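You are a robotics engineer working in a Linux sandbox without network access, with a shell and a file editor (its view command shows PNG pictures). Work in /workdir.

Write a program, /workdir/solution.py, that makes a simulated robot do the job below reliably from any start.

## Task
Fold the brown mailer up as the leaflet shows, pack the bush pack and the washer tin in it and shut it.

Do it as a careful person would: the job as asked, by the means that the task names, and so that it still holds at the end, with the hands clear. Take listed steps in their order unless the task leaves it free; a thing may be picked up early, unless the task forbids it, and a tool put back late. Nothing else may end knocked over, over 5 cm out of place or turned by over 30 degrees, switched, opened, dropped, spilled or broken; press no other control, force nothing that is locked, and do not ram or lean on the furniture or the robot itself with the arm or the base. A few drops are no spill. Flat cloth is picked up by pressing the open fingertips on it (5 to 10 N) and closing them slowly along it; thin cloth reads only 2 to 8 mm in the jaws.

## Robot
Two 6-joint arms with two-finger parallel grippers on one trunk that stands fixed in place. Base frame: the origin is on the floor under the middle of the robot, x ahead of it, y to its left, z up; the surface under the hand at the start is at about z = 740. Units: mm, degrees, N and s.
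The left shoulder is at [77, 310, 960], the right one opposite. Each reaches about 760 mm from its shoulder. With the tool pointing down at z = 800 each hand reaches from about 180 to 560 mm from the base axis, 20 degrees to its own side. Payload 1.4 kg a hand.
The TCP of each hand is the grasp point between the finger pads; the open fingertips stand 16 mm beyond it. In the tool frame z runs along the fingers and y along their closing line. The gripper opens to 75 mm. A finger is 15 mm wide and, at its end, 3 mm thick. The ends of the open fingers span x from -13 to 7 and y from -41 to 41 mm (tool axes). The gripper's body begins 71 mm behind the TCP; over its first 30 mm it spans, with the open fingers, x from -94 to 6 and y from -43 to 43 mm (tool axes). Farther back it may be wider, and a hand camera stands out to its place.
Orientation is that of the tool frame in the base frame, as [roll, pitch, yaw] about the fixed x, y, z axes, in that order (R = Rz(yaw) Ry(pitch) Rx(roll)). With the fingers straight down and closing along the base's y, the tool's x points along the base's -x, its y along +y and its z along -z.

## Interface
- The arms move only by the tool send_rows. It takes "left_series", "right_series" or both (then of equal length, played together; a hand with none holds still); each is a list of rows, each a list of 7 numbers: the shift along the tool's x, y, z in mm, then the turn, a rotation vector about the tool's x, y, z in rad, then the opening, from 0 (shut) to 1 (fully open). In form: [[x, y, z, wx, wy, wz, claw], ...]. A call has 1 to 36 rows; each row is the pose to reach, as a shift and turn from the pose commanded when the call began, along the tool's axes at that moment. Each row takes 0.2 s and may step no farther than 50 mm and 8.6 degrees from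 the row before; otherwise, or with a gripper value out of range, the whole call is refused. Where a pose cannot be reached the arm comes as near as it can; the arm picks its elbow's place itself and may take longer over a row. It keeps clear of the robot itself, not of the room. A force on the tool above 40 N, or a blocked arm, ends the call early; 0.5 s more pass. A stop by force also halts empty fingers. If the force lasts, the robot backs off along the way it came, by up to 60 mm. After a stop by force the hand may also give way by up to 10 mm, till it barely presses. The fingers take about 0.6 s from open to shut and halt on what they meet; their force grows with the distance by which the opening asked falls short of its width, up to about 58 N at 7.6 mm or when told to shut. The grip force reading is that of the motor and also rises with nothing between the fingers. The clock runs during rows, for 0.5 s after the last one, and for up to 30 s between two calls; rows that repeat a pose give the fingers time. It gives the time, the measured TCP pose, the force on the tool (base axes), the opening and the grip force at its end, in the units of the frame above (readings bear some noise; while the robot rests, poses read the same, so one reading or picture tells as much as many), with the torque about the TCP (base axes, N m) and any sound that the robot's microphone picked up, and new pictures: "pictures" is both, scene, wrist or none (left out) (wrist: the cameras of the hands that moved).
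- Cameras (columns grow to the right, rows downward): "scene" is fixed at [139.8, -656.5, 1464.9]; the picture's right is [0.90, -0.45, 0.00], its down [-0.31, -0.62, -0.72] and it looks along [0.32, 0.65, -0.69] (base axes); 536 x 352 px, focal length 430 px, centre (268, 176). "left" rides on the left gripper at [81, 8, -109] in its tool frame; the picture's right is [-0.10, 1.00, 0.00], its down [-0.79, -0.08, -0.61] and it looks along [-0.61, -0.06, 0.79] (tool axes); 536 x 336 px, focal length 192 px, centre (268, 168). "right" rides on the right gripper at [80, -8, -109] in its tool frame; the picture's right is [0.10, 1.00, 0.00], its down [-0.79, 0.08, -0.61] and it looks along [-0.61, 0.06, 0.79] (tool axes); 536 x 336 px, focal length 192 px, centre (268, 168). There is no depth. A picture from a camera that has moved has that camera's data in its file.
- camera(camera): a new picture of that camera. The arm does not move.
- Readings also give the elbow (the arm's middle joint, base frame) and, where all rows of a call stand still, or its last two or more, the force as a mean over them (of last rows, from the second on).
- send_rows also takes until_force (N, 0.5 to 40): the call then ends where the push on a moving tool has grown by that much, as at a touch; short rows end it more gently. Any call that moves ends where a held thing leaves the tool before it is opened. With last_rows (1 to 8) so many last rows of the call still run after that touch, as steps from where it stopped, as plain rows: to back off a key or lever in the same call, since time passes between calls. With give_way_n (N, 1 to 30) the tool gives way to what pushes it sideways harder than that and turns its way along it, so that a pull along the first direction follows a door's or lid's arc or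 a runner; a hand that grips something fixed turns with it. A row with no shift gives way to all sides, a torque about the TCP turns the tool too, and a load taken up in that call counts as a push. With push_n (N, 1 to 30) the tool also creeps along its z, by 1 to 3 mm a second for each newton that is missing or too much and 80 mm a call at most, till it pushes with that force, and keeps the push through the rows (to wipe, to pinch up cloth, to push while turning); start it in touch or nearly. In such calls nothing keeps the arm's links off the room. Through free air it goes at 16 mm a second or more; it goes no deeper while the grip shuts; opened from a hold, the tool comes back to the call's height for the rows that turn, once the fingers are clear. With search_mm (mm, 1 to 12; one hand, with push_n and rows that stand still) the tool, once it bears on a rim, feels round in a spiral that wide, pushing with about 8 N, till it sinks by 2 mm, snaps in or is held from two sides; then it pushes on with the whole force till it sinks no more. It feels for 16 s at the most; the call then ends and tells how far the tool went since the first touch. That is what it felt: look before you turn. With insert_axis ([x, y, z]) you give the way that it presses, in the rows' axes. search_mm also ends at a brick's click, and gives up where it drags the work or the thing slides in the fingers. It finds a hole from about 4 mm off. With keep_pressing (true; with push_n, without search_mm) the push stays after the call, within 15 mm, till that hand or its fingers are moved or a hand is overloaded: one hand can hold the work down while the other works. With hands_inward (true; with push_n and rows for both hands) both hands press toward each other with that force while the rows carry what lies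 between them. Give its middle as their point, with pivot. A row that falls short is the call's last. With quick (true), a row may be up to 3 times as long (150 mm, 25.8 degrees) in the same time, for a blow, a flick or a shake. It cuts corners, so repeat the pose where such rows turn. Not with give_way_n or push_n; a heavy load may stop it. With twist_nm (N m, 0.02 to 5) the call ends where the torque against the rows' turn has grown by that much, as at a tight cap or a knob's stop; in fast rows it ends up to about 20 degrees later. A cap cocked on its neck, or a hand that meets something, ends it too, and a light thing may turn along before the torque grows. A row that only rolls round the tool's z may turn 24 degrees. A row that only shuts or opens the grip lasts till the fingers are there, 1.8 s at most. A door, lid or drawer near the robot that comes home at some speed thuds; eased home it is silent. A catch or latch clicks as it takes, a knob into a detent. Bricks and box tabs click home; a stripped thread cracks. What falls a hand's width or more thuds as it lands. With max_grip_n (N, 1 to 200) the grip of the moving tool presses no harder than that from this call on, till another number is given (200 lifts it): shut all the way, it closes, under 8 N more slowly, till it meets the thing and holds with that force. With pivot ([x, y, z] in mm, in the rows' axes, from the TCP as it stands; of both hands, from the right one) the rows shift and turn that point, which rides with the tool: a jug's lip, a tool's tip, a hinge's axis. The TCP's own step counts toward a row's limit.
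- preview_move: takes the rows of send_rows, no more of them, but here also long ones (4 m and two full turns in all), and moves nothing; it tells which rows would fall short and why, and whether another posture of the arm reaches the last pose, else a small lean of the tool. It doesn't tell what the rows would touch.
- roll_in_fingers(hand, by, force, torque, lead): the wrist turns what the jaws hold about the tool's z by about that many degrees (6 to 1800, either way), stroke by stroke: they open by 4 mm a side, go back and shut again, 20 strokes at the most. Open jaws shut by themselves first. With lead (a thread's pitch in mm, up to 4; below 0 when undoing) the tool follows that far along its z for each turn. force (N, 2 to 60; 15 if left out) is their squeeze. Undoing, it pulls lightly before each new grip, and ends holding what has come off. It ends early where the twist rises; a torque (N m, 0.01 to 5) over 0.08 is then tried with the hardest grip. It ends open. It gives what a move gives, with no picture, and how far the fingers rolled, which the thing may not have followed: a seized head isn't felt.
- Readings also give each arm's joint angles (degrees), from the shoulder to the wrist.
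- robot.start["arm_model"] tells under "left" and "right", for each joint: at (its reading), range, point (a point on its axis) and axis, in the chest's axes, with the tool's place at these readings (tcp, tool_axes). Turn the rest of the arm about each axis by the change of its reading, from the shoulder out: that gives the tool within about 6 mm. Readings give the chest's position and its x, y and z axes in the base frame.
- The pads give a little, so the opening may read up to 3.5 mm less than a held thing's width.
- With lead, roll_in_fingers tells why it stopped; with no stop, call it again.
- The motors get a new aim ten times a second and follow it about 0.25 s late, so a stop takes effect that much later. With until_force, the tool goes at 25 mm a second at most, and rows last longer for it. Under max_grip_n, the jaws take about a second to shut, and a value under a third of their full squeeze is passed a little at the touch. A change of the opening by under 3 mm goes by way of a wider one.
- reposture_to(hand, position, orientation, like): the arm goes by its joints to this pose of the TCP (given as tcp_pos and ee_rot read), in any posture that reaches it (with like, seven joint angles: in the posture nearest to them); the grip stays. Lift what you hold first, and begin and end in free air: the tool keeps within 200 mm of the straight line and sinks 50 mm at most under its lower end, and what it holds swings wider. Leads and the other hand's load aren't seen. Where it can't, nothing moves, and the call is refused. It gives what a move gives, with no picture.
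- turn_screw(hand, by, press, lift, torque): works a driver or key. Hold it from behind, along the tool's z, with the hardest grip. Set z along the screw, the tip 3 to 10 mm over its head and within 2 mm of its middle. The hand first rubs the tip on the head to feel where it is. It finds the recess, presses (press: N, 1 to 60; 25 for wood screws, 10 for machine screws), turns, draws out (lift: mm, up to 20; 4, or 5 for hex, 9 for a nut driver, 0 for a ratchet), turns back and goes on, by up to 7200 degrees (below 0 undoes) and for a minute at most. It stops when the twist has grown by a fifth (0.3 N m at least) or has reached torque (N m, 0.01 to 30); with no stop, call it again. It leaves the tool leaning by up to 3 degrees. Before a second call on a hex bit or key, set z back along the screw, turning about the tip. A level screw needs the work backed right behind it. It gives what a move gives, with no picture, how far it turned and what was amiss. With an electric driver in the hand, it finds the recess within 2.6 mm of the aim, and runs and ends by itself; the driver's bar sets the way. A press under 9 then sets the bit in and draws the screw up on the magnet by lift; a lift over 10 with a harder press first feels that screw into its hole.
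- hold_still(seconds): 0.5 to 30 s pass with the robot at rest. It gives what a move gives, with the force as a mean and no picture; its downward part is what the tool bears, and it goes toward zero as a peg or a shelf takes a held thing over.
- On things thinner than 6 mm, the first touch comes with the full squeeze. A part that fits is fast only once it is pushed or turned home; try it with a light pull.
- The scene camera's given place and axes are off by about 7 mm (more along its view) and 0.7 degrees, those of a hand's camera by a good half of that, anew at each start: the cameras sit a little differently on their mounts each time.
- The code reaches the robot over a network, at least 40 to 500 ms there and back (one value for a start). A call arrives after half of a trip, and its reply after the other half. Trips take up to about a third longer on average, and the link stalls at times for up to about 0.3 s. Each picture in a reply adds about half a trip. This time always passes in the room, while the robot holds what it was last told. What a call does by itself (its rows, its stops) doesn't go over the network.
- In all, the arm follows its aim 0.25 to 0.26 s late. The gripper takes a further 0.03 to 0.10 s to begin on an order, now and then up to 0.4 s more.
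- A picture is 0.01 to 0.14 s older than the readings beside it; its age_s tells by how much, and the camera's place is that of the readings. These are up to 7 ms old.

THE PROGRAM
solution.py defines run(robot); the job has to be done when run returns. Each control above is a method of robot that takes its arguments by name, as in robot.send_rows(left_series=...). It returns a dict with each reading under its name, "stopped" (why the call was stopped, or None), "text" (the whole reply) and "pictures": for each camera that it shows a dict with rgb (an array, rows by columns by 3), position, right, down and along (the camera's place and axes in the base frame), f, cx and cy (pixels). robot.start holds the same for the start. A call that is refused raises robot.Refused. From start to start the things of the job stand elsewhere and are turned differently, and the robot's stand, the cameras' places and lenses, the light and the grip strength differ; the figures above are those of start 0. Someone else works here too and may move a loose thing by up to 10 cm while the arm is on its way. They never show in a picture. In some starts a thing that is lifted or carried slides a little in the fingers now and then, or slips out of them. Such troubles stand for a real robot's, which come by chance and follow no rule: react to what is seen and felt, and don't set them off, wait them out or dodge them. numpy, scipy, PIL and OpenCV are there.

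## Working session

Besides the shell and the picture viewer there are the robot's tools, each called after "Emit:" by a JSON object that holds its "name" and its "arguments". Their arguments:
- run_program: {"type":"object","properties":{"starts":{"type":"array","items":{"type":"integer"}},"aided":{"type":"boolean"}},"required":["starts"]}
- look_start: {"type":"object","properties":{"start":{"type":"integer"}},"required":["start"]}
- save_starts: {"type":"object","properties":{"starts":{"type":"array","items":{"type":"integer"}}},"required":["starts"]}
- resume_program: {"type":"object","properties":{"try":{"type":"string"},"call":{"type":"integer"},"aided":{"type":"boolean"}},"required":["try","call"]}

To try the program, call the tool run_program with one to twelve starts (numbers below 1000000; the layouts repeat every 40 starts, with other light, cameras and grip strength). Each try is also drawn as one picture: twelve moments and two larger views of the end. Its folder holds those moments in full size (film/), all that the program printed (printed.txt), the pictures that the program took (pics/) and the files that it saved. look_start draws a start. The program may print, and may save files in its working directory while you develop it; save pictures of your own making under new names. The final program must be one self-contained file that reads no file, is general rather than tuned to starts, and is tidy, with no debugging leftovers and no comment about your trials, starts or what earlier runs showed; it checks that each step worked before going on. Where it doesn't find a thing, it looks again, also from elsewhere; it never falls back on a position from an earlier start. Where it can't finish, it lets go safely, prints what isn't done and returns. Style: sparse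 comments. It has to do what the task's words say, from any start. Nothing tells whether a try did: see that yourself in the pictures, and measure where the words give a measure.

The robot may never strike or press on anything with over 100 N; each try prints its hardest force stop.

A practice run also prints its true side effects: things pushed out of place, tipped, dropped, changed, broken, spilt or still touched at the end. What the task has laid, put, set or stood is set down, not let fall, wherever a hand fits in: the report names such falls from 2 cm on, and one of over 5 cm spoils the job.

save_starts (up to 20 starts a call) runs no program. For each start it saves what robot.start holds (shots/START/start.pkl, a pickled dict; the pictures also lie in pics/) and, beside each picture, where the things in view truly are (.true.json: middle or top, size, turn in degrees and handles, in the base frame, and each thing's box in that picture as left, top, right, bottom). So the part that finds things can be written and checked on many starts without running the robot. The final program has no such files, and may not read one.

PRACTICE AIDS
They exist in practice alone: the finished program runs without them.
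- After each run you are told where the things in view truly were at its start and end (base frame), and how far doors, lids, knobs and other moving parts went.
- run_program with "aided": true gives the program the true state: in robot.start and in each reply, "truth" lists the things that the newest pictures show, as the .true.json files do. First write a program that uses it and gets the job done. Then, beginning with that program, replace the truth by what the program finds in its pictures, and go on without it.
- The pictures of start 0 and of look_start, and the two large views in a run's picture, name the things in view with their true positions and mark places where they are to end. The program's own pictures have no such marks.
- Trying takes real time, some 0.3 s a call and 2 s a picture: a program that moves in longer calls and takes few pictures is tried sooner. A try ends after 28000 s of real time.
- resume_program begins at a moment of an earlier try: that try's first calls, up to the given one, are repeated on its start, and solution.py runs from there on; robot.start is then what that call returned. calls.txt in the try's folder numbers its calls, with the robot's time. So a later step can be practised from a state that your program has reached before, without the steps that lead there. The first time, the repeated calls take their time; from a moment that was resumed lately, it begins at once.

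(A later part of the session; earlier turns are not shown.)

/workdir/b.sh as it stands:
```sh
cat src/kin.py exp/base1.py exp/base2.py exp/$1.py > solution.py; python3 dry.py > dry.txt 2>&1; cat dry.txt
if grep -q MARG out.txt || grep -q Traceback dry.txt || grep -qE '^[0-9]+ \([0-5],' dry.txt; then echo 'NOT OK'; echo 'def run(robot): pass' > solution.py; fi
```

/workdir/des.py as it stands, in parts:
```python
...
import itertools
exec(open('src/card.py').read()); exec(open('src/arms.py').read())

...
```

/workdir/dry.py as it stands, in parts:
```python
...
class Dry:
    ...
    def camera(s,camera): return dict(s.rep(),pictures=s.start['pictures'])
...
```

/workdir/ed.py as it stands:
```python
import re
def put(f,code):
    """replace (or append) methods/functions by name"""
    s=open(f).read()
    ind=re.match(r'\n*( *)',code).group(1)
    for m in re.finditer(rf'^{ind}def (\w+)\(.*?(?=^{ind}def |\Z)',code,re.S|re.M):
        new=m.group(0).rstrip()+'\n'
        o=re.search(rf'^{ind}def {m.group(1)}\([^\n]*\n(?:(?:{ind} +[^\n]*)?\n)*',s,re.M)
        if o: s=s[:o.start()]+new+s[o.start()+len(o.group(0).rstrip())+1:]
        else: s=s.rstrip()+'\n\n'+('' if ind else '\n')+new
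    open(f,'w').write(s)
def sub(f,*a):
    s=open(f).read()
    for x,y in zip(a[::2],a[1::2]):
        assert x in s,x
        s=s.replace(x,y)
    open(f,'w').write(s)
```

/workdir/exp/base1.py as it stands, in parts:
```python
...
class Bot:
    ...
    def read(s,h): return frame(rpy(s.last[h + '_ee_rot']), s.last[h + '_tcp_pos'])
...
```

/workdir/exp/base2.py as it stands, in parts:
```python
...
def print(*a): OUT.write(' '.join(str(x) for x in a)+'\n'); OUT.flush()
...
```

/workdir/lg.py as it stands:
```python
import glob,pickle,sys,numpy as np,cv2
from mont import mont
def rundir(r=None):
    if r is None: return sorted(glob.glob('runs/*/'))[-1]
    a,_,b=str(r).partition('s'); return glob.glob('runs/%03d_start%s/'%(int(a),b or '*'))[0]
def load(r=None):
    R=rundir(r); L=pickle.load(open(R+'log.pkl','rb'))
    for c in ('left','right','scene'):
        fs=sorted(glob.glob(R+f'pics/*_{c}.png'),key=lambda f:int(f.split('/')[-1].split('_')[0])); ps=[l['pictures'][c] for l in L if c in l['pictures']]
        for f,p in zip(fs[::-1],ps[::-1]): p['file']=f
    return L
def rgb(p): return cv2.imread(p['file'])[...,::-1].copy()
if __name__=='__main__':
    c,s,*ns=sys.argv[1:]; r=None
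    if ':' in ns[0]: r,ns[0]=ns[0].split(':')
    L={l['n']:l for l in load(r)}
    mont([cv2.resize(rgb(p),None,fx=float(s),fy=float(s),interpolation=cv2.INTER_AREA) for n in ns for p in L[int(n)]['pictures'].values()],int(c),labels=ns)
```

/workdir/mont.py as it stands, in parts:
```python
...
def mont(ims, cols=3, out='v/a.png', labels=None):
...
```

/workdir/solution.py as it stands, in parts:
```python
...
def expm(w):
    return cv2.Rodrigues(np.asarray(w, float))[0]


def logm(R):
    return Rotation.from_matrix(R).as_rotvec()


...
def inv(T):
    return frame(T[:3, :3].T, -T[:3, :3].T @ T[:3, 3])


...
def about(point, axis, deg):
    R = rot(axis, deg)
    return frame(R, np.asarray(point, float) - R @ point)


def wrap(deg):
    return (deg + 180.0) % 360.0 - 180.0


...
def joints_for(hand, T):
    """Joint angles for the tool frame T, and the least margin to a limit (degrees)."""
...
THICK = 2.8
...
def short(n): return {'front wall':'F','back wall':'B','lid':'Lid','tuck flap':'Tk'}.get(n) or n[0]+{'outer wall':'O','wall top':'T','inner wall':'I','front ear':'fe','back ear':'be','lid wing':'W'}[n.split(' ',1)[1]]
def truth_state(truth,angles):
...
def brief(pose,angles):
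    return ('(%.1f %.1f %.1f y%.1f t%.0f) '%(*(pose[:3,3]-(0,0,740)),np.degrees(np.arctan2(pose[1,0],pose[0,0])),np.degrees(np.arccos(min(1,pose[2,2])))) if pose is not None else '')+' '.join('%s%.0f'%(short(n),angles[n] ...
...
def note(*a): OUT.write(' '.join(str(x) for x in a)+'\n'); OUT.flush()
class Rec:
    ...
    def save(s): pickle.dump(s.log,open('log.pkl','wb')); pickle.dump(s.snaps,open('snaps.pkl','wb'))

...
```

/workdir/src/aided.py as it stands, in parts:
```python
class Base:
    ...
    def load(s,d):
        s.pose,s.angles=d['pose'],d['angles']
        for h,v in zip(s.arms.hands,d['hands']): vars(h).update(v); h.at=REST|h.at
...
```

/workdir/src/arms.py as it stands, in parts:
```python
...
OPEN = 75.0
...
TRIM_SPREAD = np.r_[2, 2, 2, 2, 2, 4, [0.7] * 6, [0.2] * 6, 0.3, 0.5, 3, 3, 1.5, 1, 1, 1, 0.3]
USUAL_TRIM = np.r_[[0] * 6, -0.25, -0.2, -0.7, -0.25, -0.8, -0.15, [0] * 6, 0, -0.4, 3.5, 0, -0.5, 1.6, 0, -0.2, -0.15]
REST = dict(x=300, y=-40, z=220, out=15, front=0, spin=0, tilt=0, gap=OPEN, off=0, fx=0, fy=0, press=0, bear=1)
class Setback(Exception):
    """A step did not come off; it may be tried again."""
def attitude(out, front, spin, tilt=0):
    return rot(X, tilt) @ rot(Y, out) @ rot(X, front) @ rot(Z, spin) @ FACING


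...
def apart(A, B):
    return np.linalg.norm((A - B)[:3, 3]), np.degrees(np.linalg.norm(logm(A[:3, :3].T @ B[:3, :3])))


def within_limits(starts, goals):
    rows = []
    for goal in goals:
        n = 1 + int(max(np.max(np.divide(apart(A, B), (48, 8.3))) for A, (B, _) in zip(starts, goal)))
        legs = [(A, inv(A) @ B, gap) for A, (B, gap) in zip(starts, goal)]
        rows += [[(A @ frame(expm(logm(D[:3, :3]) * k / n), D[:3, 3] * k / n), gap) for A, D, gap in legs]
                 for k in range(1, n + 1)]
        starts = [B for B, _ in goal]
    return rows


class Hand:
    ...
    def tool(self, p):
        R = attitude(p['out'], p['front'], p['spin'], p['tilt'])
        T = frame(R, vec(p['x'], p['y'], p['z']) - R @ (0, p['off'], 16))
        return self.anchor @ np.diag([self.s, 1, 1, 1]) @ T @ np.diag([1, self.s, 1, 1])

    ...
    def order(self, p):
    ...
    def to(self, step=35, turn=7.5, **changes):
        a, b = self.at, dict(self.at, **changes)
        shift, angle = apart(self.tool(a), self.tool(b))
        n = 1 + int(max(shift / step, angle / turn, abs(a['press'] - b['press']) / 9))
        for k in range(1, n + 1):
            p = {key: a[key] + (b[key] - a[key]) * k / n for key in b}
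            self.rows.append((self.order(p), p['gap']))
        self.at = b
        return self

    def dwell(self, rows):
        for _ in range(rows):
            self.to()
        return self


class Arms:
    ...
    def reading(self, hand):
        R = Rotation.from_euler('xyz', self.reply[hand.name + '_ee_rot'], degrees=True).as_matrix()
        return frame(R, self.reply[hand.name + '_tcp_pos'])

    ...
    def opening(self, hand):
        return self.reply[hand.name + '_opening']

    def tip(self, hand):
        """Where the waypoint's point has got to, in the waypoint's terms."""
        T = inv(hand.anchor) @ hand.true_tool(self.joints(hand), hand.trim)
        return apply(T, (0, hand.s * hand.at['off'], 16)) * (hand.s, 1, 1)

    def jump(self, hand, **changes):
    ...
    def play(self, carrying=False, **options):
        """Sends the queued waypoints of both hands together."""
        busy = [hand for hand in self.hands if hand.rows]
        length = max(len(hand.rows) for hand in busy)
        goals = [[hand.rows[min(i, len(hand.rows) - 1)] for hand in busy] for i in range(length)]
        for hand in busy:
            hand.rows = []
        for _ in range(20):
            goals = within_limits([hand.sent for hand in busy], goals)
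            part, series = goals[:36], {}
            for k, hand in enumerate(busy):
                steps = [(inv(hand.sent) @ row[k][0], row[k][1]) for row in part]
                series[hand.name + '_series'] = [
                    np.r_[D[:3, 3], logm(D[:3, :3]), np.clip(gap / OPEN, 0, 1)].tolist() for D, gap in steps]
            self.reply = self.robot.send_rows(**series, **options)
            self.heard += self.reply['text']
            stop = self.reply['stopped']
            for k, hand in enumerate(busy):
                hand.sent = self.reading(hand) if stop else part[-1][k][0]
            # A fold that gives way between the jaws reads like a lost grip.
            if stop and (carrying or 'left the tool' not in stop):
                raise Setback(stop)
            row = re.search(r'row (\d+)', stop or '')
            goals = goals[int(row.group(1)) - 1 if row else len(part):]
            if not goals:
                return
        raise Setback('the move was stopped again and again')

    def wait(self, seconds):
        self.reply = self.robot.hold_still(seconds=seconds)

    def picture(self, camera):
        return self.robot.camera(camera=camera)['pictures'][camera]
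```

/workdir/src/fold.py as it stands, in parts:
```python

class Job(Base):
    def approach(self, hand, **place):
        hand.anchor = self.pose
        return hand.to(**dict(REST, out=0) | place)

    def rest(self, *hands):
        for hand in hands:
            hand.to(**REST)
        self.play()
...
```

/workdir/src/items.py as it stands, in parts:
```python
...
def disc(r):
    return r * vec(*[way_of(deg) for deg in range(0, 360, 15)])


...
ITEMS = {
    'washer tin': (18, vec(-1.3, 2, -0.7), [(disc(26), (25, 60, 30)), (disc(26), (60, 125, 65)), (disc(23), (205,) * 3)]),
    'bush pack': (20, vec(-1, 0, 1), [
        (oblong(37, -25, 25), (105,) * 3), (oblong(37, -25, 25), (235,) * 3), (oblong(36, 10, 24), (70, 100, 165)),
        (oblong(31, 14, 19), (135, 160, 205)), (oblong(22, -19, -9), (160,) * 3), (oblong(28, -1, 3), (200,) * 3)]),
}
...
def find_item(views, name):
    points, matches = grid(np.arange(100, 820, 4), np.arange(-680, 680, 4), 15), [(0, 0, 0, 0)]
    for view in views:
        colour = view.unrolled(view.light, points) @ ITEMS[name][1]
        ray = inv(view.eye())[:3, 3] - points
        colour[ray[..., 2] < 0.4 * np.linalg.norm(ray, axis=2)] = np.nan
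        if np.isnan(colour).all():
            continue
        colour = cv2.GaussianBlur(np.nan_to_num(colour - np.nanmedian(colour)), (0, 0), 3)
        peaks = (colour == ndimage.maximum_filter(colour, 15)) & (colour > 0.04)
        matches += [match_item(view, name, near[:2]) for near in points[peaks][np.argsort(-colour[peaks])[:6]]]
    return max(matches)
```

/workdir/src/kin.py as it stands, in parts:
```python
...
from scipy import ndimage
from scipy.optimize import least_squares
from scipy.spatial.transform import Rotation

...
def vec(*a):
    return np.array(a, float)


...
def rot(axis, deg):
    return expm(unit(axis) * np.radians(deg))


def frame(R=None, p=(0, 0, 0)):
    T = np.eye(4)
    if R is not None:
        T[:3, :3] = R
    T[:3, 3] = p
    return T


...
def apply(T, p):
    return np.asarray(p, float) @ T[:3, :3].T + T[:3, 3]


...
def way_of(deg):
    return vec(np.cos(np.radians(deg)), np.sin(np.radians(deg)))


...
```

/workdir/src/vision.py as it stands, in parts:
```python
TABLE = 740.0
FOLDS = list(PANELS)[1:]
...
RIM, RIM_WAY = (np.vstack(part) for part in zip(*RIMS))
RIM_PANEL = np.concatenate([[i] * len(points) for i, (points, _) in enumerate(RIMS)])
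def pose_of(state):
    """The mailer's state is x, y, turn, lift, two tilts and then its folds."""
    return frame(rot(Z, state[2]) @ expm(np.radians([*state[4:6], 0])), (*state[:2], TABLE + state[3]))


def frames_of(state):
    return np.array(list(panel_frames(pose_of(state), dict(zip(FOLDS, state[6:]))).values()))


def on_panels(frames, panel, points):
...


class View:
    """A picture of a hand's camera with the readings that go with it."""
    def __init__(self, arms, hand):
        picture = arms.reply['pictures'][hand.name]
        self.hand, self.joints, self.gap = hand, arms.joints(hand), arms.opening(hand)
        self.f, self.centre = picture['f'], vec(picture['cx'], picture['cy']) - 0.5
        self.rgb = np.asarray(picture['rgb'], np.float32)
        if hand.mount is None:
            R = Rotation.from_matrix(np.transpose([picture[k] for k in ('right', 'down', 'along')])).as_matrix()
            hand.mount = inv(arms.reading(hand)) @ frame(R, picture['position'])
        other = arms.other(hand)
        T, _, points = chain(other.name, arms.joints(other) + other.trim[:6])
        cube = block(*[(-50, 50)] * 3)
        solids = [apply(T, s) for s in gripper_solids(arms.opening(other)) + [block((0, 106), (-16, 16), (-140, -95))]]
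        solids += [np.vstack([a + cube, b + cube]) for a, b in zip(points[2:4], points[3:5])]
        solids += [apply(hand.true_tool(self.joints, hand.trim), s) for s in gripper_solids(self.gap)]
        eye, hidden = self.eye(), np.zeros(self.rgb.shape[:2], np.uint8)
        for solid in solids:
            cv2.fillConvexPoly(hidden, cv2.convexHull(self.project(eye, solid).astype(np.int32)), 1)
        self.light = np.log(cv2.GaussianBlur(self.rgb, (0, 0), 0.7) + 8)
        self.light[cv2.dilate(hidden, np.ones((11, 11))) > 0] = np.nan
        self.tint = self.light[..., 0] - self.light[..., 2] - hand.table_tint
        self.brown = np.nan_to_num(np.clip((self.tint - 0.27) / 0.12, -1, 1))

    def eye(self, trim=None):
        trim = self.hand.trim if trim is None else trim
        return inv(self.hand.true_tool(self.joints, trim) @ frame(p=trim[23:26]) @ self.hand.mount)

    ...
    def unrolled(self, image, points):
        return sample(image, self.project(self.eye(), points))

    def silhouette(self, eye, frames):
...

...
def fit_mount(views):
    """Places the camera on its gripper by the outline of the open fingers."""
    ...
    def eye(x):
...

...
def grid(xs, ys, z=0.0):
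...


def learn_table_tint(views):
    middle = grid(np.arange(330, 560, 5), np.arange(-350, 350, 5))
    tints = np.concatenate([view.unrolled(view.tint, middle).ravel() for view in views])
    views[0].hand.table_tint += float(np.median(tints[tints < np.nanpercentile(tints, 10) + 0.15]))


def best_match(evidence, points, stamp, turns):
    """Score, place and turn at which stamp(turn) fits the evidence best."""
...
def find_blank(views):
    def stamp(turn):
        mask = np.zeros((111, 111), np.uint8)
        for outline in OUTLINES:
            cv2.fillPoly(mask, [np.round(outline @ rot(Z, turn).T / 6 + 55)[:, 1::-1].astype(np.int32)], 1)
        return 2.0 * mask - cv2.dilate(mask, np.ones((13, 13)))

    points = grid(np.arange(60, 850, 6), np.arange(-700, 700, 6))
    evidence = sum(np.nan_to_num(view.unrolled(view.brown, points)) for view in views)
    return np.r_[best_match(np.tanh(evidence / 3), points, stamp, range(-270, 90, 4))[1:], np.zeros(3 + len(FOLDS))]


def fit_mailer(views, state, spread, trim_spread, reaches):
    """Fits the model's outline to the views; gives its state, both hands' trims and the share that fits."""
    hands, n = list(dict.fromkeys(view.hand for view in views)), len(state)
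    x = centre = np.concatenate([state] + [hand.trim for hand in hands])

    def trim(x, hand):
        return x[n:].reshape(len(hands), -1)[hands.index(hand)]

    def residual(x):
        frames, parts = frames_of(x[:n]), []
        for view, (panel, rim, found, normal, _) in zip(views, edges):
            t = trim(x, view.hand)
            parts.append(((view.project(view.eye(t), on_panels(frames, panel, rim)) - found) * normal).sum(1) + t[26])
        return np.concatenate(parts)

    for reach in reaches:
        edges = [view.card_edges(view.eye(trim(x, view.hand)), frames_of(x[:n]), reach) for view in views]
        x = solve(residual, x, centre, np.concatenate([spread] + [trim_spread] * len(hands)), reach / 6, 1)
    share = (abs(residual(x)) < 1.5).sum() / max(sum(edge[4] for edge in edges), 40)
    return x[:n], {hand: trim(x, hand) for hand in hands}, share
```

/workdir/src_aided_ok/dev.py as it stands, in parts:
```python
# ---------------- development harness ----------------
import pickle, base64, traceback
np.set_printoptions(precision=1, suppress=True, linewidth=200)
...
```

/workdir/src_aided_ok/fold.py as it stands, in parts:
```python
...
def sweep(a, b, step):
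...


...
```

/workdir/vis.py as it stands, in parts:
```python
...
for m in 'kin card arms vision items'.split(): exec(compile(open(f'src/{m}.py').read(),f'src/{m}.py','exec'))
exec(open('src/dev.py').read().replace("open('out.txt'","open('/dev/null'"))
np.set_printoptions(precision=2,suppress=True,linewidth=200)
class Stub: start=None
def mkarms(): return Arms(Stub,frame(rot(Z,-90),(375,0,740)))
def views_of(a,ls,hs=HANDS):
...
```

```bash
cd /workdir && cat > src/watch.py <<'EOF'


WORK_X = 382.0
MIDDLE = vec(0, 45, 0)
SURVEY = ((260, -70, 260, 0, 4, 0), (400, -40, 250, -10, 15, -15), (370, 70, 270, 0, 42, 0), (200, 30, 270, 5, 30, 0),
          (200, 0, 200, 25, 10, 40), (170, 0, 220, 10, 0, 100), (190, -60, 200, 25, 0, -40))
CLOSE_UPS = ((200, -12, 70, 50, 25, 0), (90, -12, 90, 60, 25, 0), (100, 40, 125, 62, 20, -30), (70, 70, 140, 50, 10, 0),
             (84, -12, 70, 0, 25, 0), (30, -20, 130, 0, 15, 20), (95, 60, 70, 0, 5, 90), (60, -60, 70, 0, 0, 90),
             (-30, -70, 70, 25, 16, 90), (0, 0, 150, 24, 20, 90), (40, -54, 70, 42, 0, 90), (110, -40, 70, 50, 0, 90),
             (90, 40, 70, 40, 22, 128), (190, 0, 90, 30, 0, 90))


def waypoint(values):
    return dict(zip(('x', 'y', 'z', 'out', 'front', 'spin'), values))


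def upright(x, y, turn=-90.0):
    return frame(rot(Z, turn), (x, y, TABLE))


class Unfinished(Exception):
    """The job cannot go on."""


class Watcher:
    """Keeps track of the mailer and the items with the hands' cameras."""

    def __init__(self, robot):
        self.bench = upright(WORK_X, 0)
        self.arms = Arms(robot, self.bench)
        self.left, self.right = self.hands = self.arms.hands
        self.state, self.places = None, {}

    @property
    def pose(self):
        return upright(*self.state[:3])

    def angle(self, fold):
        return self.state[6 + FOLDS.index(fold)]

    def play(self, **options):
        self.arms.play(**options)

    def rest(self, *hands):
        for hand in hands:
            hand.to(**REST)
        self.play()
        for hand in hands:
            hand.anchor = self.bench
            self.arms.jump(hand)

    def views(self, *hands):
        self.play()
        self.arms.wait(0.5)
        return [View(self.arms, hand) for hand in hands]

    def calibrate(self, views, reaches):
        self.state, trims, share = fit_mailer(views, self.state, np.r_[30, 30, 10, [0] * 19], TRIM_SPREAD, reaches)
        if share < 0.7:
            raise Setback('the blank is not clearly seen')
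        for hand in self.hands:
            hand.trim = trims[hand]

    def tour(self):
        views = []
        for values in SURVEY:
            for hand in self.hands:
                hand.to(**waypoint(values))
            views += self.views(*self.hands)
        self.rest(*self.hands)
        return views

    def survey(self):
        for hand in sorted(self.hands, key=lambda hand: -abs(self.arms.reading(hand)[1, 3])):
            self.arms.jump(hand)
        views = self.tour()
        for k in range(2):
            fit_mount(views[k::2])
            learn_table_tint(views[k::2])
        self.state = find_blank(views)
        self.calibrate(views, (25, 20, 14, 8, 4, 3, 3))
        self.places = {name: find_item(views, name) for name in ITEMS}
        self.leaflet_x, self.bare = map_table(views, self.pose, self.places.values())

    def study(self):
        """Learns each arm's errors in the postures that the folding takes."""
        views = self.views(*self.hands)
        for hand in self.hands:
            for values in CLOSE_UPS:
                views += self.views(hand.to(**waypoint(values)))
            self.rest(hand)
        self.calibrate(views, (14, 8, 4, 3, 3))

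    def look(self, *hands, changed=()):
        """Updates the mailer's state; the changed folds may stand at any angle."""
        state, share = track(self.views(*hands), self.state, [6 + FOLDS.index(fold) for fold in changed])
        if share < 0.4:
            raise Setback('the mailer is not clearly seen')
        self.state = state
EOF
python3 - <<'EOF'
from ed import *
sub('src/vision.py',"picture = arms.reply['pictures'][hand.name]","picture = arms.picture(hand)",
"""        self.tint = self.light[..., 0] - self.light[..., 2] - hand.table_tint
        self.brown = np.nan_to_num(np.clip((self.tint - 0.27) / 0.12, -1, 1))
""","""        self.tint = self.light[..., 0] - self.light[..., 2]

    def brown(self):
        return np.nan_to_num(np.clip((self.tint - self.hand.table_tint - 0.27) / 0.12, -1, 1))
""","view.unrolled(view.brown, points)","view.unrolled(view.brown(), points)","table_tint += float","table_tint = float",
"    x = centre = np.concatenate([state] + [hand.trim for hand in hands])\n",
"    x, centre = np.concatenate([state] + [hand.trim for hand in hands]), np.r_[state, np.tile(USUAL_TRIM, len(hands))]\n")
put('src/vision.py','''
def track(views, state, changed):
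    """Follows the mailer from its last state; gives the new one and the share of its outline that fits."""
    seen = [(view, view.eye(), view.brown()) for view in views]
    spread = np.r_[10, 10, 4, 0.1, 0.1, 0.1, np.where(abs(state[6:]) > 8, 4, 1.5)]
    spread[changed] = 10

    def agreement(state):
        frames = frames_of(state)
        return sum(brown[view.silhouette(eye, frames) > 0].sum() for view, eye, brown in seen)

    def refined(state):
        state = state.copy()
        for i in changed:
            state[i] = max(range(0, 126, 5), key=lambda deg: agreement(
                np.r_[state[:i], deg, state[i + 1:]]) - 3 * abs(deg - state[i]))
        return fit_mailer(views, state, spread, 0 * TRIM_SPREAD, (12, 8, 5, 3, 3))[::2]

    def placed(turn):
        frames = frames_of(np.r_[state[:2], turn, state[3:]])
        shifts = grid(*[np.arange(-132, 133, 8)] * 2, -TABLE).reshape(-1, 1, 3)
        points = on_panels(frames, RIM_PANEL[::4], (RIM + 4 * np.cross(Z, RIM_WAY))[::4]) + shifts
        score = sum(np.nansum(view.unrolled(brown, points), 1) for view, _, brown in seen)
        return score.max(), *(state[:2] + shifts[score.argmax(), 0, :2]), turn

    result = refined(state)
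    if result[1] < 0.65:
        place = max(map(placed, state[2] + np.arange(-45, 46, 5)))[1:]
        result = max(result, refined(np.r_[place, state[3:]]), key=lambda result: result[1])
    return result
''')
put('src/items.py','''
def footprint(pose):
    return np.vstack([apply(pose, RIM * scale) for scale in (1, 0.8)])[:, :2]


def map_table(views, pose, places):
    """Gives the x of the leaflet's foot and the spots where the table is bare, apart from the job's things."""
    points = grid(np.arange(200, 850, 4), np.arange(-480, 480, 4))
    light = np.ma.median(np.ma.masked_invalid([view.unrolled(view.light[..., 0], points) for view in views]), 0)
    slopes = [np.ma.median(np.ma.masked_invalid([np.gradient(view.unrolled(view.light[..., 0], points), axis=axis)
                                                 for view in views]), 0).filled(0) for axis in (0, 1)]
    known = np.vstack([footprint(pose)] + [disc(40) + place[:2] for place in places if place is not None])
    slopes = slopes * (KDTree(known).query(points[..., :2])[0] > 16)
    for place in places:
        if place is not None:
            slopes[:, np.linalg.norm(points[..., :2] - place[:2], axis=2) < 70] = 0

    def stamp(turn):
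        end = np.round(40 * way_of(turn)).astype(int)
        return cv2.line(np.zeros((31, 81)), (40, 15) - end, (40, 15) + end, 1, 2)

    ahead = (points[..., 0] > 500) & (abs(points[..., 1]) < 200)
    _, x, y, turn = best_match(np.clip(slopes[0] * ahead, 0, 0.06), points, stamp, range(-16, 17, 2))
    rough = ndimage.uniform_filter(np.hypot(*slopes), 3) > 0.03
    slant = np.tan(np.radians(turn))
    return x - y * slant - 70 * abs(slant), points[4 * ndimage.distance_transform_edt(~rough) > 45][:, :2]
''')
sub('src/items.py',"    light = np.ma.median(np.ma.masked_invalid([view.unrolled(view.light[..., 0], points) for view in views]), 0)\n","",
"    return max(matches)","    return vec(*max(matches)[1:]) if max(matches)[0] > 0.68 else None")
sub('src/kin.py',"from scipy.optimize import least_squares\n","from scipy.spatial import KDTree\n")
sub('src/dev.py',"import pickle,","from scipy.optimize import least_squares\nimport pickle,")
sub('src/arms.py',"""    def picture(self, camera):
        return self.robot.camera(camera=camera)['pictures'][camera]""","""    def picture(self, hand):
        return self.robot.camera(camera=hand.name)['pictures'][hand.name]""",
"        length = max(","        if not busy:\n            return\n        length = max(")
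sub('vis.py',"class Stub: start=None","class Stub: start=None\nArms.picture=lambda s,h:s.reply['pictures'][h.name]")
EOF
cat > t.py <<'EOF'
from vis import *
import warnings; warnings.simplefilter('ignore')
ims=[]
for s in (2,6,9,15,23,28,1,34):
    L=load(f'42s{s}'); a,vs,st,share=survey(L[3:]); t=time.time()
    x,bare=map_table(vs,pose_of(st),[find_item(vs,n) for n in ITEMS]); print(s,x,time.time()-t)
    P=grid(np.arange(900,60,-4),np.arange(700,-700,-4))
    im=np.nan_to_num(np.nanmedian([np.exp(v.unrolled(v.light,P))-8 for v in vs],0))
    im[((900-bare[:,0])/4).astype(int),((700-bare[:,1])/4).astype(int),1]+=40; im[int((900-x)/4)]=(255,0,0)
    ims.append(im.clip(0,255).astype('u1'))
mont(ims,4)
EOF
python3 t.py
```

```text
2 649.5047368745348 2.5681843757629395
6 601.147172429536 2.679920196533203
9 760.5777645898087 2.5336151123046875
15 772.0 1.645132303237915
23 749.6224883939207 2.7786571979522705
28 702.9188747946413 1.5411293506622314
1 549.1026715215464 2.172369956970215
34 792.587757933988 3.163571357727051
```

View /workdir/v/a.png

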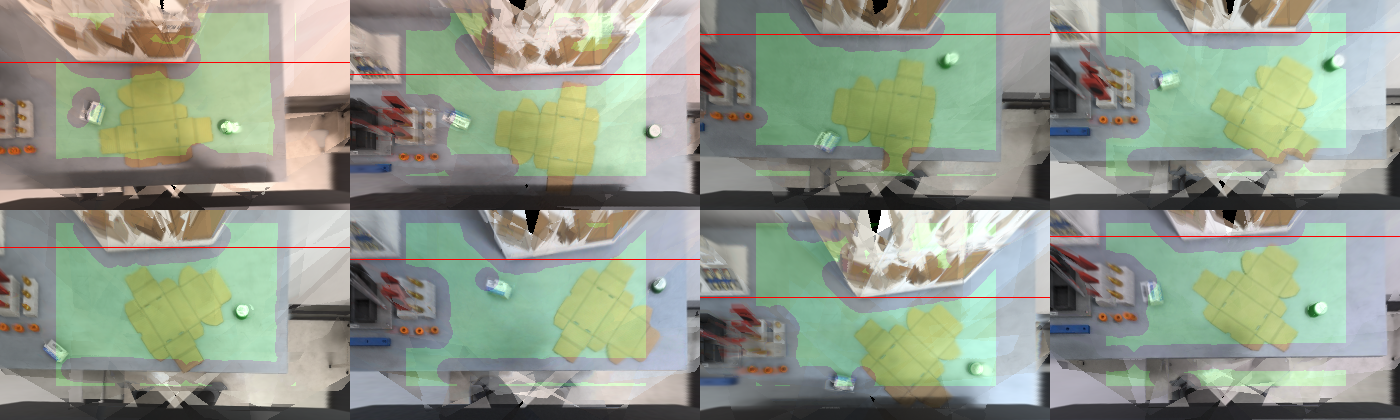

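```bash
cd /workdir && python3 - <<'EOF'
from ed import *
sub('src/items.py',"""    slant = np.tan(np.radians(turn))
    return x - y * slant - 70 * abs(slant), points[4 * ndimage.distance_transform_edt(~rough) > 45][:, :2]""",
"""    patches = ndimage.label(4 * ndimage.distance_transform_edt(~rough) > 45)[0]
    slant = np.tan(np.radians(turn))
    return x - y * slant - 60 * abs(slant), points[patches == 1 + np.bincount(patches.ravel())[1:].argmax()][:, :2]""")
EOF
cat > t.py <<'EOF'
from vis import *
import vis,warnings; warnings.simplefilter('ignore')
bm=best_match; B=[]
vis.best_match=lambda *a:(B.append(bm(*a)),B[-1])[1]
ims=[]
for s in (2,6,1,28):
    L=load(f'42s{s}'); a,vs,st,share=survey(L[3:]); map_table(vs,pose_of(st),[]); _,x,y,turn=B[-1]; o=[]
    def P(t,a,b): return apply(frame(rot(Z,-turn)@rot(Y,-t),(x,y,740)),grid(a,b,-740))
    for t in range(30,80,3):
        c=np.array([v.unrolled(v.brown()+0*v.tint,P(t,np.arange(0,250,4),np.arange(-170,170,4))) for v in vs]); o.append((np.nanmean(np.nanvar(c,0,ddof=1)),t))
    print(s,B[-1],min(o))
    ims.append(np.nan_to_num(np.nanmedian([np.exp(v.unrolled(v.light,P(min(o)[1],np.arange(400,-20,-1.5),np.arange(280,-280,-1.5))))-8 for v in vs],0)).astype('u1'))
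mont(ims,4)
EOF
python3 t.py
```

```text
2 (np.float32(0.03135046), np.float64(656.0), np.float64(116.0), 2) (np.float32(0.026855659), 63)
6 (np.float32(0.05145199), np.float64(608.0), np.float64(-28.0), -4) (np.float32(0.03141307), 63)
1 (np.float32(0.048864767), np.float64(564.0), np.float64(-36.0), -8) (np.float32(0.02819648), 63)
28 (np.float32(0.050259307), np.float64(724.0), np.float64(-80.0), -8) (np.float32(0.02017099), 63)
```

View /workdir/v/a.png

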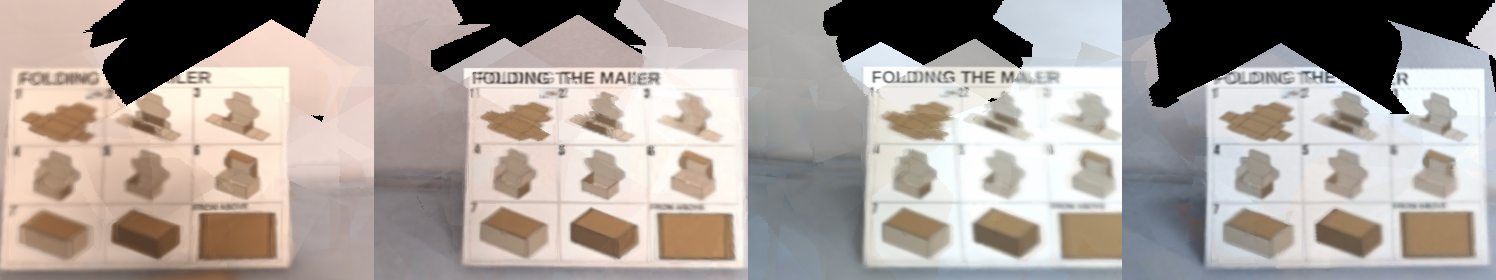

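```bash
cd /workdir && cat > src/move.py <<'EOF'


STOW_LEAN = 27
ABOVE = dict(x=10, y=-25, z=140, out=10, spin=90)


class Mover(Watcher):
    """Brings the blank and the items where the folding needs them."""

    def achieve(self, what, done, step, tries=3):
        for attempt in range(tries):
            if done():
                return
            try:
                step(attempt)
            except Setback as why:
                print(f'While trying to {what}: {why}')
                self.withdraw()
        if not done():
            raise Unfinished(what)

    def withdraw(self):
        for hand in self.hands:
            hand.rows = []
            if hand.at != REST:
                hand.to(press=0, fx=0, fy=0, gap=min(OPEN, self.arms.opening(hand) + 20)).dwell(2)
        self.play(max_grip_n=200)
        for hand in self.hands:
            if hand.at != REST:
                self.rest(hand.back_off(70))

    def approach(self, hand, **place):
        hand.anchor = self.pose
        return hand.to(**dict(REST, out=0) | place)

    def hold(self, hand, x, y, press=22, **pose):
        self.approach(hand, x=x, y=y, z=110, **pose)
        hand.to(z=12).to(step=5, z=THICK).to(press=press)
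        self.play()

    def release(self, hand):
        hand.to(press=0, fx=0, fy=0).to(z=hand.at['z'] + 10).to(x=hand.at['x'] + 60, z=110)
        self.rest(hand)

    def locate(self, name, *hands):
        place = find_item(self.views(*hands), name)
        self.places[name] = place
        return place

    def grasps(self, hand, name):
        """Ways to take the item, the better first: anchor and lean."""
        x, y, turn = self.places[name]
        turns = (turn, turn + 180) if name == 'bush pack' else range(-135, -44, 15)
        ways = []
        for anchor in (upright(x, y, turn) for turn in turns):
            for lean in (STOW_LEAN, 10, 42, 55):
                margin = hand.margin(anchor, x=0, y=0, z=7, out=0, front=lean)
                ways.append((min(margin, 6) * 10 - abs(lean - STOW_LEAN) + 8 * anchor[0, 1], anchor, lean))
        return max(ways, key=lambda way: way[0])[1:]

    def take(self, hand, name):
        if self.places[name] is None:
            self.places[name] = find_item(self.tour(), name)
        for _ in range(4):
            if self.places[name] is None:
                break
            hand.anchor, lean = self.grasps(hand, name)
            self.arms.jump(hand, x=0, y=0, z=130, out=0, front=lean)
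            for z in (100, 42):
                place = self.locate(name, hand.to(z=z))
                if place is None or np.linalg.norm(place[:2] - hand.anchor[:2, 3]) > 25:
                    hand.to(z=130)
                    break
                hand.anchor = self.grasps(hand, name)[0]
            else:
                hand.to().to(step=12, z=7).to(gap=0).dwell(4)
                self.play(max_grip_n=30)
                if not 44 < self.arms.opening(hand) < 56:
                    raise Setback(f'the {name} is not in the jaws')
                self.places[name] = None
                return
            self.play()
        raise Setback(f'the {name} is not where it was')

    def set_aside(self, hand, name, spot):
        self.take(hand, name)
        hand.to(z=38).carry(upright(*spot)).to(step=8, z=7)
        self.play(carrying=True)
        hand.to(gap=OPEN).dwell(2).to(z=110)
        self.play(max_grip_n=200)
        self.locate(name, hand)
        self.rest(hand)

    def clear(self, swept):
        """Takes the items out of the area that the given points cover."""
        area = KDTree(swept)
        for name, hand in zip(ITEMS, (self.right, self.left)):
            spots = self.bare[area.query(self.bare)[0] > 62]
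            spot = spots[np.linalg.norm(spots - (WORK_X + 130, -290 * hand.s), axis=1).argmin()]
            self.achieve(f'move the {name} out of the way',
                         lambda: self.places[name] is not None and area.query(self.places[name][:2])[0] > 48,
                         lambda _: self.set_aside(hand, name, spot), 5)

    def glide(self, goal):
        """Poses that take the mailer's middle to the goal's and then turn it there."""
        middle, turn = apply(goal, MIDDLE), np.degrees(logm(goal[:3, :3] @ self.pose[:3, :3].T)[2])
        shift = middle - apply(self.pose, MIDDLE)
        path = [frame(p=shift * k) @ self.pose for k in np.linspace(0, 1, 2 + int(np.linalg.norm(shift) / 14))]
        return path + [about(middle, Z, deg) @ path[-1] for deg in sweep(0, turn, 6)], turn

    def slide(self, goal):
        middle = apply(self.pose, MIDDLE)
        hand = self.left if middle[1] + goal[1, 3] > 0 else self.right
        if self.angle('back wall') > 25:
            hand.anchor, lean = self.pose, dict(front=STOW_LEAN)
        else:
            hand.anchor, lean = upright(min(middle[0], 470), middle[1]), dict(spin=30 - hand.s * self.glide(goal)[1] / 2)
        before = self.pose
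        self.arms.jump(hand, x=0, y=-20, z=150, out=0, **lean)
        self.look(hand.to(y=0, z=50, gap=60))
        if apart(before, self.pose)[0] < 20:
            grip = inv(self.pose) @ hand.anchor
            hand.to(z=12).to(step=5, z=THICK).to(press=12)
            for pose in self.glide(goal)[0]:
                hand.anchor = pose @ grip
                hand.to()
            hand.dwell(1)
            self.play()
            hand.to(press=0)
        self.rest(hand.to(y=-20, z=130))
        self.look(*self.hands)

    def centre(self, goal, within=10):
        def there():
            shift, turn = apart(self.pose, goal)
            return shift < within and turn < within / 3

        self.achieve('bring the mailer in front of the robot', there, lambda _: self.slide(goal), 6)

    def lay_out(self):
        abreast = frame(p=-Y * apply(self.pose, MIDDLE)[1]) @ self.pose
        if apart(self.pose, abreast)[0] > 40:
            self.clear(np.vstack([footprint(pose) for pose in self.glide(abreast)[0]]))
            self.centre(abreast, 40)
        goal = upright(min(self.bench[0, 3], self.leaflet_x - 292), 0)
        elbow_room = [disc(r) + self.bench[:2, 3] + (-10, y) for r in (0, 40, 80) for y in (-220, 220)]
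        self.clear(np.vstack([footprint(pose) for pose in self.glide(goal)[0] + [self.bench]] + elbow_room))
        self.centre(goal)
EOF
python3 - <<'EOF'
from ed import *
put('src/arms.py','''
    def margin(self, anchor, **changes):
        return joints_for(self.name, anchor @ inv(self.anchor) @ self.tool(dict(self.at, **changes)))[1]
''')
sub('src/arms.py',"self.rows.append((self.order(p), p['gap']))","self.rows.append((self.order(p), (self.anchor, p)))",
"""    def dwell(self, rows):""","""    def carry(self, anchor):
        start, (shift, angle) = self.anchor, apart(self.anchor, anchor)
        for k in sweep(0, 1, 1 / max(shift / 30, angle / 7, 1)):
            self.anchor = between(start, anchor, k)
            self.to()
        return self

    def back_off(self, distance):
        p = self.at
        way = attitude(p['out'], p['front'], p['spin'], p['tilt'])[:, 2]
        return self.to(**{key: p[key] - distance * along for key, along in zip('xyz', way)})

    def dwell(self, rows):""",
"""        legs = [(A, inv(A) @ B, gap) for A, (B, gap) in zip(starts, goal)]
        rows += [[(A @ frame(expm(logm(D[:3, :3]) * k / n), D[:3, 3] * k / n), gap) for A, D, gap in legs]
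                 for k in range(1, n + 1)]
""","""        rows += [[(between(A, B, k / n), waypoint) for A, (B, waypoint) in zip(starts, goal)] for k in range(1, n + 1)]
""",
"def within_limits(","""def between(A, B, share):
    D = inv(A) @ B
    return A @ frame(expm(logm(D[:3, :3]) * share), D[:3, 3] * share)


def within_limits(""",
"steps = [(inv(hand.sent) @ row[k][0], row[k][1]) for row in part]","steps = [(inv(hand.sent) @ T, p['gap']) for T, (_, p) in (row[k] for row in part)]",
"""            # A fold that gives way between the jaws reads like a lost grip.
            if stop and (carrying or 'left the tool' not in stop):
                raise Setback(stop)
            row = re.search(r'row (\\d+)', stop or '')
            goals = goals[int(row.group(1)) - 1 if row else len(part):]
""","""            row = re.search(r'row (\\d+)', stop or '')
            done = int(row.group(1)) - 1 if row else len(part)
            # A fold that gives way between the jaws reads like a lost grip.
            if stop and (carrying or 'left the tool' not in stop):
                for hand, (_, waypoint) in zip(busy, part[max(0, done - 1)]):
                    hand.anchor, hand.at = waypoint
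                raise Setback(stop)
            goals = goals[done:]
""")
put('src/watch.py','''
    def rest(self, *hands):
        for hand in hands:
            if max(apart(hand.anchor, self.bench)) < 40:
                hand.to(**REST)
        self.play()
        for hand in hands:
            hand.anchor = self.bench
            self.arms.jump(hand, **REST)
''')
EOF
cat > src/aided.py <<'EOF'

def ints(a): return str(np.round(a).astype(int).tolist()).replace(' ','')
class Dev(Job):
    peeking=False; known={}
    def truth(s):
        r=s.arms.robot; pose,s.known=truth_state(r.truth,s.known)
        return pose,{t['name'][13:]:t['now'] for t in r.truth if 'now' in t and t['name'].startswith('brown')}
    def report(s,tag):
        pose,an=s.truth()
        d=ints(np.r_[(inv(pose)@s.pose)[:2,3],wrap(s.state[2]-np.degrees(np.arctan2(pose[1,0],pose[0,0])))]) if pose is not None else ints(s.state[:3])
        note(s.arms.robot.n,tag,brief(pose,an),'| err',d,*['%s=%.0f'%(short(n),s.angle(n)) for n in FOLDS if abs(s.angle(n)-s.known.get(n,0))>4])
    def look(s,*hands,**k):
        before=s.state.copy()
        try: super().look(*hands,**k)
        finally: s.report('look %.2f'%SHARE[-1]); s.arms.robot.log[-1]['look']=dict(before=before,after=s.state.copy(),k=k,hands=[h.name for h in hands],cal={h.name:(h.trim,h.mount,h.table_tint) for h in s.hands},known=dict(s.known))
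    def calibrate(s,*a): super().calibrate(*a); s.report('calib %.2f'%SHARE[-1])
    def locate(s,name,*hands):
        p=super().locate(name,*hands); t=[t for t in s.arms.robot.truth if t['name']==name]
        note(s.arms.robot.n,name,p is not None and ints(p),t and ints([*t[0]['centre'],t[0]['yaw'],t[0]['tilt']])); return p
    def views(s,*hands):
        s.arms.play(); return super().views(*hands)
    def play(s,**k):
        busy=[h for h in s.hands if h.rows]
        if not(s.peeking and busy) or all(h.at==REST for h in busy): return super().play(**k)
        super().play(pictures='both',**k); pose,an=s.truth()
        note(' ',s.arms.robot.n,brief(pose,an),*['| %s e%s F%s op%.0f'%(h.name[0],ints(s.arms.tip(h)-[h.at[k] for k in 'xyz']),ints(h.anchor[:3,:3].T@s.arms.reply[h.name+'_wrist_force']*(h.s,1,1)),s.arms.opening(h)) for h in busy])
    def snap(s): return dict(me={k:v for k,v in vars(s).items() if k not in ('arms','left','right','hands')},hands=[dict(vars(h)) for h in s.hands])
    def load(s,d):
        vars(s).update(d['me'])
        for h,v in zip(s.hands,d['hands']): vars(h).update(v); h.at=REST|h.at
SHARE=[0]
def spy(f):
    def g(*a,**k): r=f(*a,**k); SHARE.append(r[-1]); return r
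    return g
fit_mailer=spy(fit_mailer); track=spy(track)
def print(*a): note('PRINT',*a)
def run(robot):
    snap=pickle.loads(base64.b64decode(SNAP)) if SNAP else None
    r=Rec(robot,snap['n'] if snap else 0); j=Dev(r)
    try:
        if snap: j.load(snap)
        for step in STEPS:
            j.peeking=step[0]=='+'; note('==',step,'@',r.n,'t',round(j.arms.reply['time_s'])); eval('j.'+step.lstrip('+'),dict(globals(),j=j,L=j.left,R=j.right))
            j.play(); j.arms.wait(.5); r.snaps[r.n]=pickle.dumps(dict(j.snap(),n=r.n))
        note('== end @',r.n,'t',round(j.arms.reply['time_s']))
    except (Setback,Unfinished) as e: note('FAILED',repr(e))
    except Exception: note(traceback.format_exc())
    finally: r.save()
EOF
cat > mk.py <<'EOF'
# python3 mk.py [run:call] step step ...   (+step: log the truth after each move)
import sys,pickle,base64,subprocess
from lg import rundir
a=sys.argv[1:]; snap=b''
if a[0][0].isdigit():
    r,c=a.pop(0).split(':'); R=rundir(r); snap=pickle.load(open(R+'snaps.pkl','rb'))[int(c)]; print(R)
src=''.join(open(f'src/{m}.py').read() for m in 'kin card arms vision items watch move fold dev aided'.split())+f'\nSNAP={base64.b64encode(snap)!r}\nSTEPS={a!r}\n'
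open('solution.py','w').write(src); exec(compile(src,'solution.py','exec'),{})
EOF
cat > o.sh <<'EOF'
# sh o.sh [run] [grep -v pattern]
n=${1:-$(ls runs | tail -1 | cut -d_ -f1)}
for d in runs/${n}*/; do echo "#### $d"; cut -c1-200 ${d}out.txt | grep -v -E "${2:-^$}"; done
EOF
sed -i 's/class Job(Base)/class Job(Mover)/' src/fold.py
python3 - <<'EOF'
import re
s=open('src/fold.py').read()
for n in 'approach rest hold slide release item take stage lift_inner'.split():
    s=re.sub(rf'^    def {n}\([^\n]*\n(?:(?:     +[^\n]*)?\n)*','',s,flags=re.M)
open('src/fold.py','w').write(s)
EOF
python3 mk.py 'survey()' '+lay_out()' 'study()' 'look(L,R)' 'look(L)' 'look(R)'
```

```text
(no output)
```

Emit:
{"name": "run_program", "arguments": {"starts": [1,28], "aided": true}}

```text
start 1: the program ran to its end; ended at 190 s after 198 calls; force stops 0; side effects: none; picture: runs/043_start1/film.png
truly, at the start (base frame, mm): brown mailer middle [284.0, -111.0, 741.0], turned -134.0 degrees; bush pack middle [222.0, 126.0, 750.0], turned -102.0 degrees; brown mailer inside top [287.0, -113.0, 743.0], turned -134.0 degrees; washer tin middle [271.0, -397.0, 749.0], turned -153.0 degrees; brown mailer left front ear middle [299.0, 27.0, 741.0], turned to -0.0 degrees (shut 90.0, open 0.0); brown mailer right lid wing middle [337.0, -303.0, 741.0], turned to 0.0 degrees (shut 90.0, open 0.0); brown mailer right back ear middle [270.0, -248.0, 741.0], turned to 0.0 degrees (shut 90.0, open 0.0); brown mailer front wall middle [222.0, -51.0, 741.0], turned to 0.0 degrees (shut 90.0, open 0.0); brown mailer left outer wall middle [368.0, -24.0, 741.0], turned to -0.0 degrees (shut 90.0, open 0.0); brown mailer left wall top middle [393.0, 2.0, 741.0], turned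 to 0.0 degrees (shut 90.0, open 0.0); brown mailer right wall top middle [175.0, -223.0, 741.0], turned to 0.0 degrees (shut 90.0, open 0.0); brown mailer left inner wall middle [418.0, 27.0, 741.0], turned to 0.0 degrees (shut 90.0, open 0.0); brown mailer right inner wall middle [151.0, -249.0, 741.0], turned to 0.0 degrees (shut 90.0, open 0.0); brown mailer right outer wall middle [200.0, -198.0, 741.0], turned to -0.0 degrees (shut 90.0, open 0.0); brown mailer lid middle [407.0, -230.0, 741.0], turned to -0.0 degrees (shut 90.0, open 0.0); brown mailer back wall middle [347.0, -171.0, 741.0], turned to -0.0 degrees (shut 90.0, open 0.0)
truly, at the end (base frame, mm): brown mailer middle [284.0, -111.0, 741.0], turned -134.0 degrees; bush pack middle [222.0, 126.0, 750.0], turned -102.0 degrees; brown mailer inside top [287.0, -113.0, 743.0], turned -134.0 degrees; washer tin middle [271.0, -397.0, 749.0], turned -153.0 degrees; test nipple middle [342.0, 380.0, 766.0], turned -90.0 degrees; test nipple middle [390.0, 380.0, 766.0], turned -90.0 degrees; brown mailer right lid wing middle [337.0, -303.0, 741.0], turned to 0.0 degrees (shut 90.0, open 0.0); blanking slide middle [341.0, 465.0, 799.0], turned -90.0 degrees; test nipple middle [438.0, 380.0, 766.0], turned -90.0 degrees; blanking slide middle [389.0, 465.0, 799.0], turned -90.0 degrees; sealing sleeve middle [273.0, 360.0, 749.0], turned -90.0 degrees; nipple holder middle [390.0, 380.0, 750.0], turned -90.0 degrees; brown mailer right back ear middle [270.0, -248.0, 741.0], turned to 0.0 degrees (shut 90.0, open 0.0); brown mailer lid middle [407.0, -230.0, 741.0], turned to -0.0 degrees (shut 90.0, open 0.0); blanking slide middle [437.0, 465.0, 799.0], turned -90.0 degrees; sealing sleeve middle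 [269.0, 420.0, 749.0], turned -90.0 degrees
truly, parts that move: brown mailer left front ear turns from 90 (shut) to 0 (open) degrees: -0 at the start, -0 to -0 on the way, -0 at the end; brown mailer right lid wing turns from 90 (shut) to 0 (open) degrees: 0 at the start, 0 to 0 on the way, 0 at the end; brown mailer right back ear turns from 90 (shut) to 0 (open) degrees: 0 at the start, 0 to 0 on the way, 0 at the end; brown mailer front wall turns from 90 (shut) to 0 (open) degrees: 0 at the start, 0 to 0 on the way, 0 at the end; brown mailer left outer wall turns from 90 (shut) to 0 (open) degrees: -0 at the start, -0 to -0 on the way, -0 at the end; brown mailer left wall top turns from 90 (shut) to 0 (open) degrees: 0 at the start, 0 to 0 on the way, 0 at the end; brown mailer right wall top turns from 90 (shut) to 0 (open) degrees: 0 at the start, 0 to 0 on the way, 0 at the end; brown mailer left inner wall turns from 90 (shut) to 0 (open) degrees: 0 at the start, 0 to 0 on the way, 0 at the end

start 28: the program ran to its end; ended at 117 s after 89 calls; force stops 0; side effects: none; picture: runs/043_start28/film.png
truly, at the start (base frame, mm): brown mailer middle [506.0, -272.0, 741.0], turned 146.0 degrees; bush pack middle [582.0, 97.0, 750.0], turned 75.0 degrees; brown mailer inside top [504.0, -275.0, 743.0], turned 146.0 degrees; washer tin middle [596.0, -527.0, 749.0], turned 149.0 degrees; sealing sleeve middle [423.0, 360.0, 749.0], turned -90.0 degrees; sealing sleeve middle [419.0, 420.0, 749.0], turned -90.0 degrees; blanking slide middle [491.0, 465.0, 799.0], turned -90.0 degrees; sealing sleeve middle [423.0, 480.0, 749.0], turned -90.0 degrees; test nipple middle [492.0, 380.0, 766.0], turned -90.0 degrees; blanking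 slide middle [539.0, 465.0, 799.0], turned -90.0 degrees; test nipple middle [540.0, 380.0, 766.0], turned -90.0 degrees; nipple holder middle [540.0, 380.0, 750.0], turned -90.0 degrees; brown mailer tuck flap middle [366.0, -482.0, 741.0], turned to -0.0 degrees (shut 90.0, open 0.0); slide holder middle [540.0, 465.0, 755.0], turned -90.0 degrees; brown mailer right lid wing middle [327.0, -359.0, 741.0], turned to 0.0 degrees (shut 90.0, open 0.0); blanking slide middle [587.0, 465.0, 799.0], turned -90.0 degrees
truly, at the end (base frame, mm): brown mailer middle [506.0, -272.0, 741.0], turned 146.0 degrees; bush pack middle [607.0, 97.0, 750.0], turned 72.0 degrees; brown mailer inside top [504.0, -275.0, 743.0], turned 146.0 degrees; washer tin middle [596.0, -527.0, 749.0], turned 149.0 degrees; brown mailer right back ear middle [368.0, -283.0, 741.0], turned to 0.0 degrees (shut 90.0, open 0.0); brown mailer right lid wing middle [327.0, -359.0, 741.0], turned to 0.0 degrees (shut 90.0, open 0.0); sealing sleeve middle [423.0, 360.0, 749.0], turned -90.0 degrees; brown mailer right outer wall middle [405.0, -205.0, 741.0], turned to -0.0 degrees (shut 90.0, open 0.0); sealing sleeve middle [419.0, 420.0, 749.0], turned -90.0 degrees; test nipple middle [492.0, 380.0, 766.0], turned -90.0 degrees; brown mailer right wall top middle [375.0, -185.0, 741.0], turned to 0.0 degrees (shut 90.0, open 0.0); brown mailer back wall middle [458.0, -344.0, 741.0], turned to -0.0 degrees (shut 90.0, open 0.0); brown mailer lid middle [411.0, -415.0, 741.0], turned to -0.0 degrees (shut 90.0, open 0.0); brown mailer right inner wall middle [346.0, -166.0, 741.0], turned to 0.0 degrees (shut 90.0, open 0.0); blanking slide middle [491.0, 465.0, 799.0], turned -90.0 degrees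; test nipple middle [540.0, 380.0, 766.0], turned -90.0 degrees
truly, parts that move: brown mailer tuck flap turns from 90 (shut) to 0 (open) degrees: -0 at the start, -0 to -0 on the way, -0 at the end; brown mailer right lid wing turns from 90 (shut) to 0 (open) degrees: 0 at the start, 0 to 0 on the way, 0 at the end; brown mailer right back ear turns from 90 (shut) to 0 (open) degrees: 0 at the start, 0 to 0 on the way, 0 at the end; brown mailer right outer wall turns from 90 (shut) to 0 (open) degrees: -0 at the start, -0 to -0 on the way, -0 at the end; brown mailer right wall top turns from 90 (shut) to 0 (open) degrees: 0 at the start, 0 to 0 on the way, 0 at the end; brown mailer back wall turns from 90 (shut) to 0 (open) degrees: -0 at the start, -0 to -0 on the way, -0 at the end; brown mailer lid turns from 90 (shut) to 0 (open) degrees: -0 at the start, -0 to -0 on the way, -0 at the end; brown mailer right inner wall turns from 90 (shut) to 0 (open) degrees: 0 at the start, 0 to 0 on the way, 0 at the end
```

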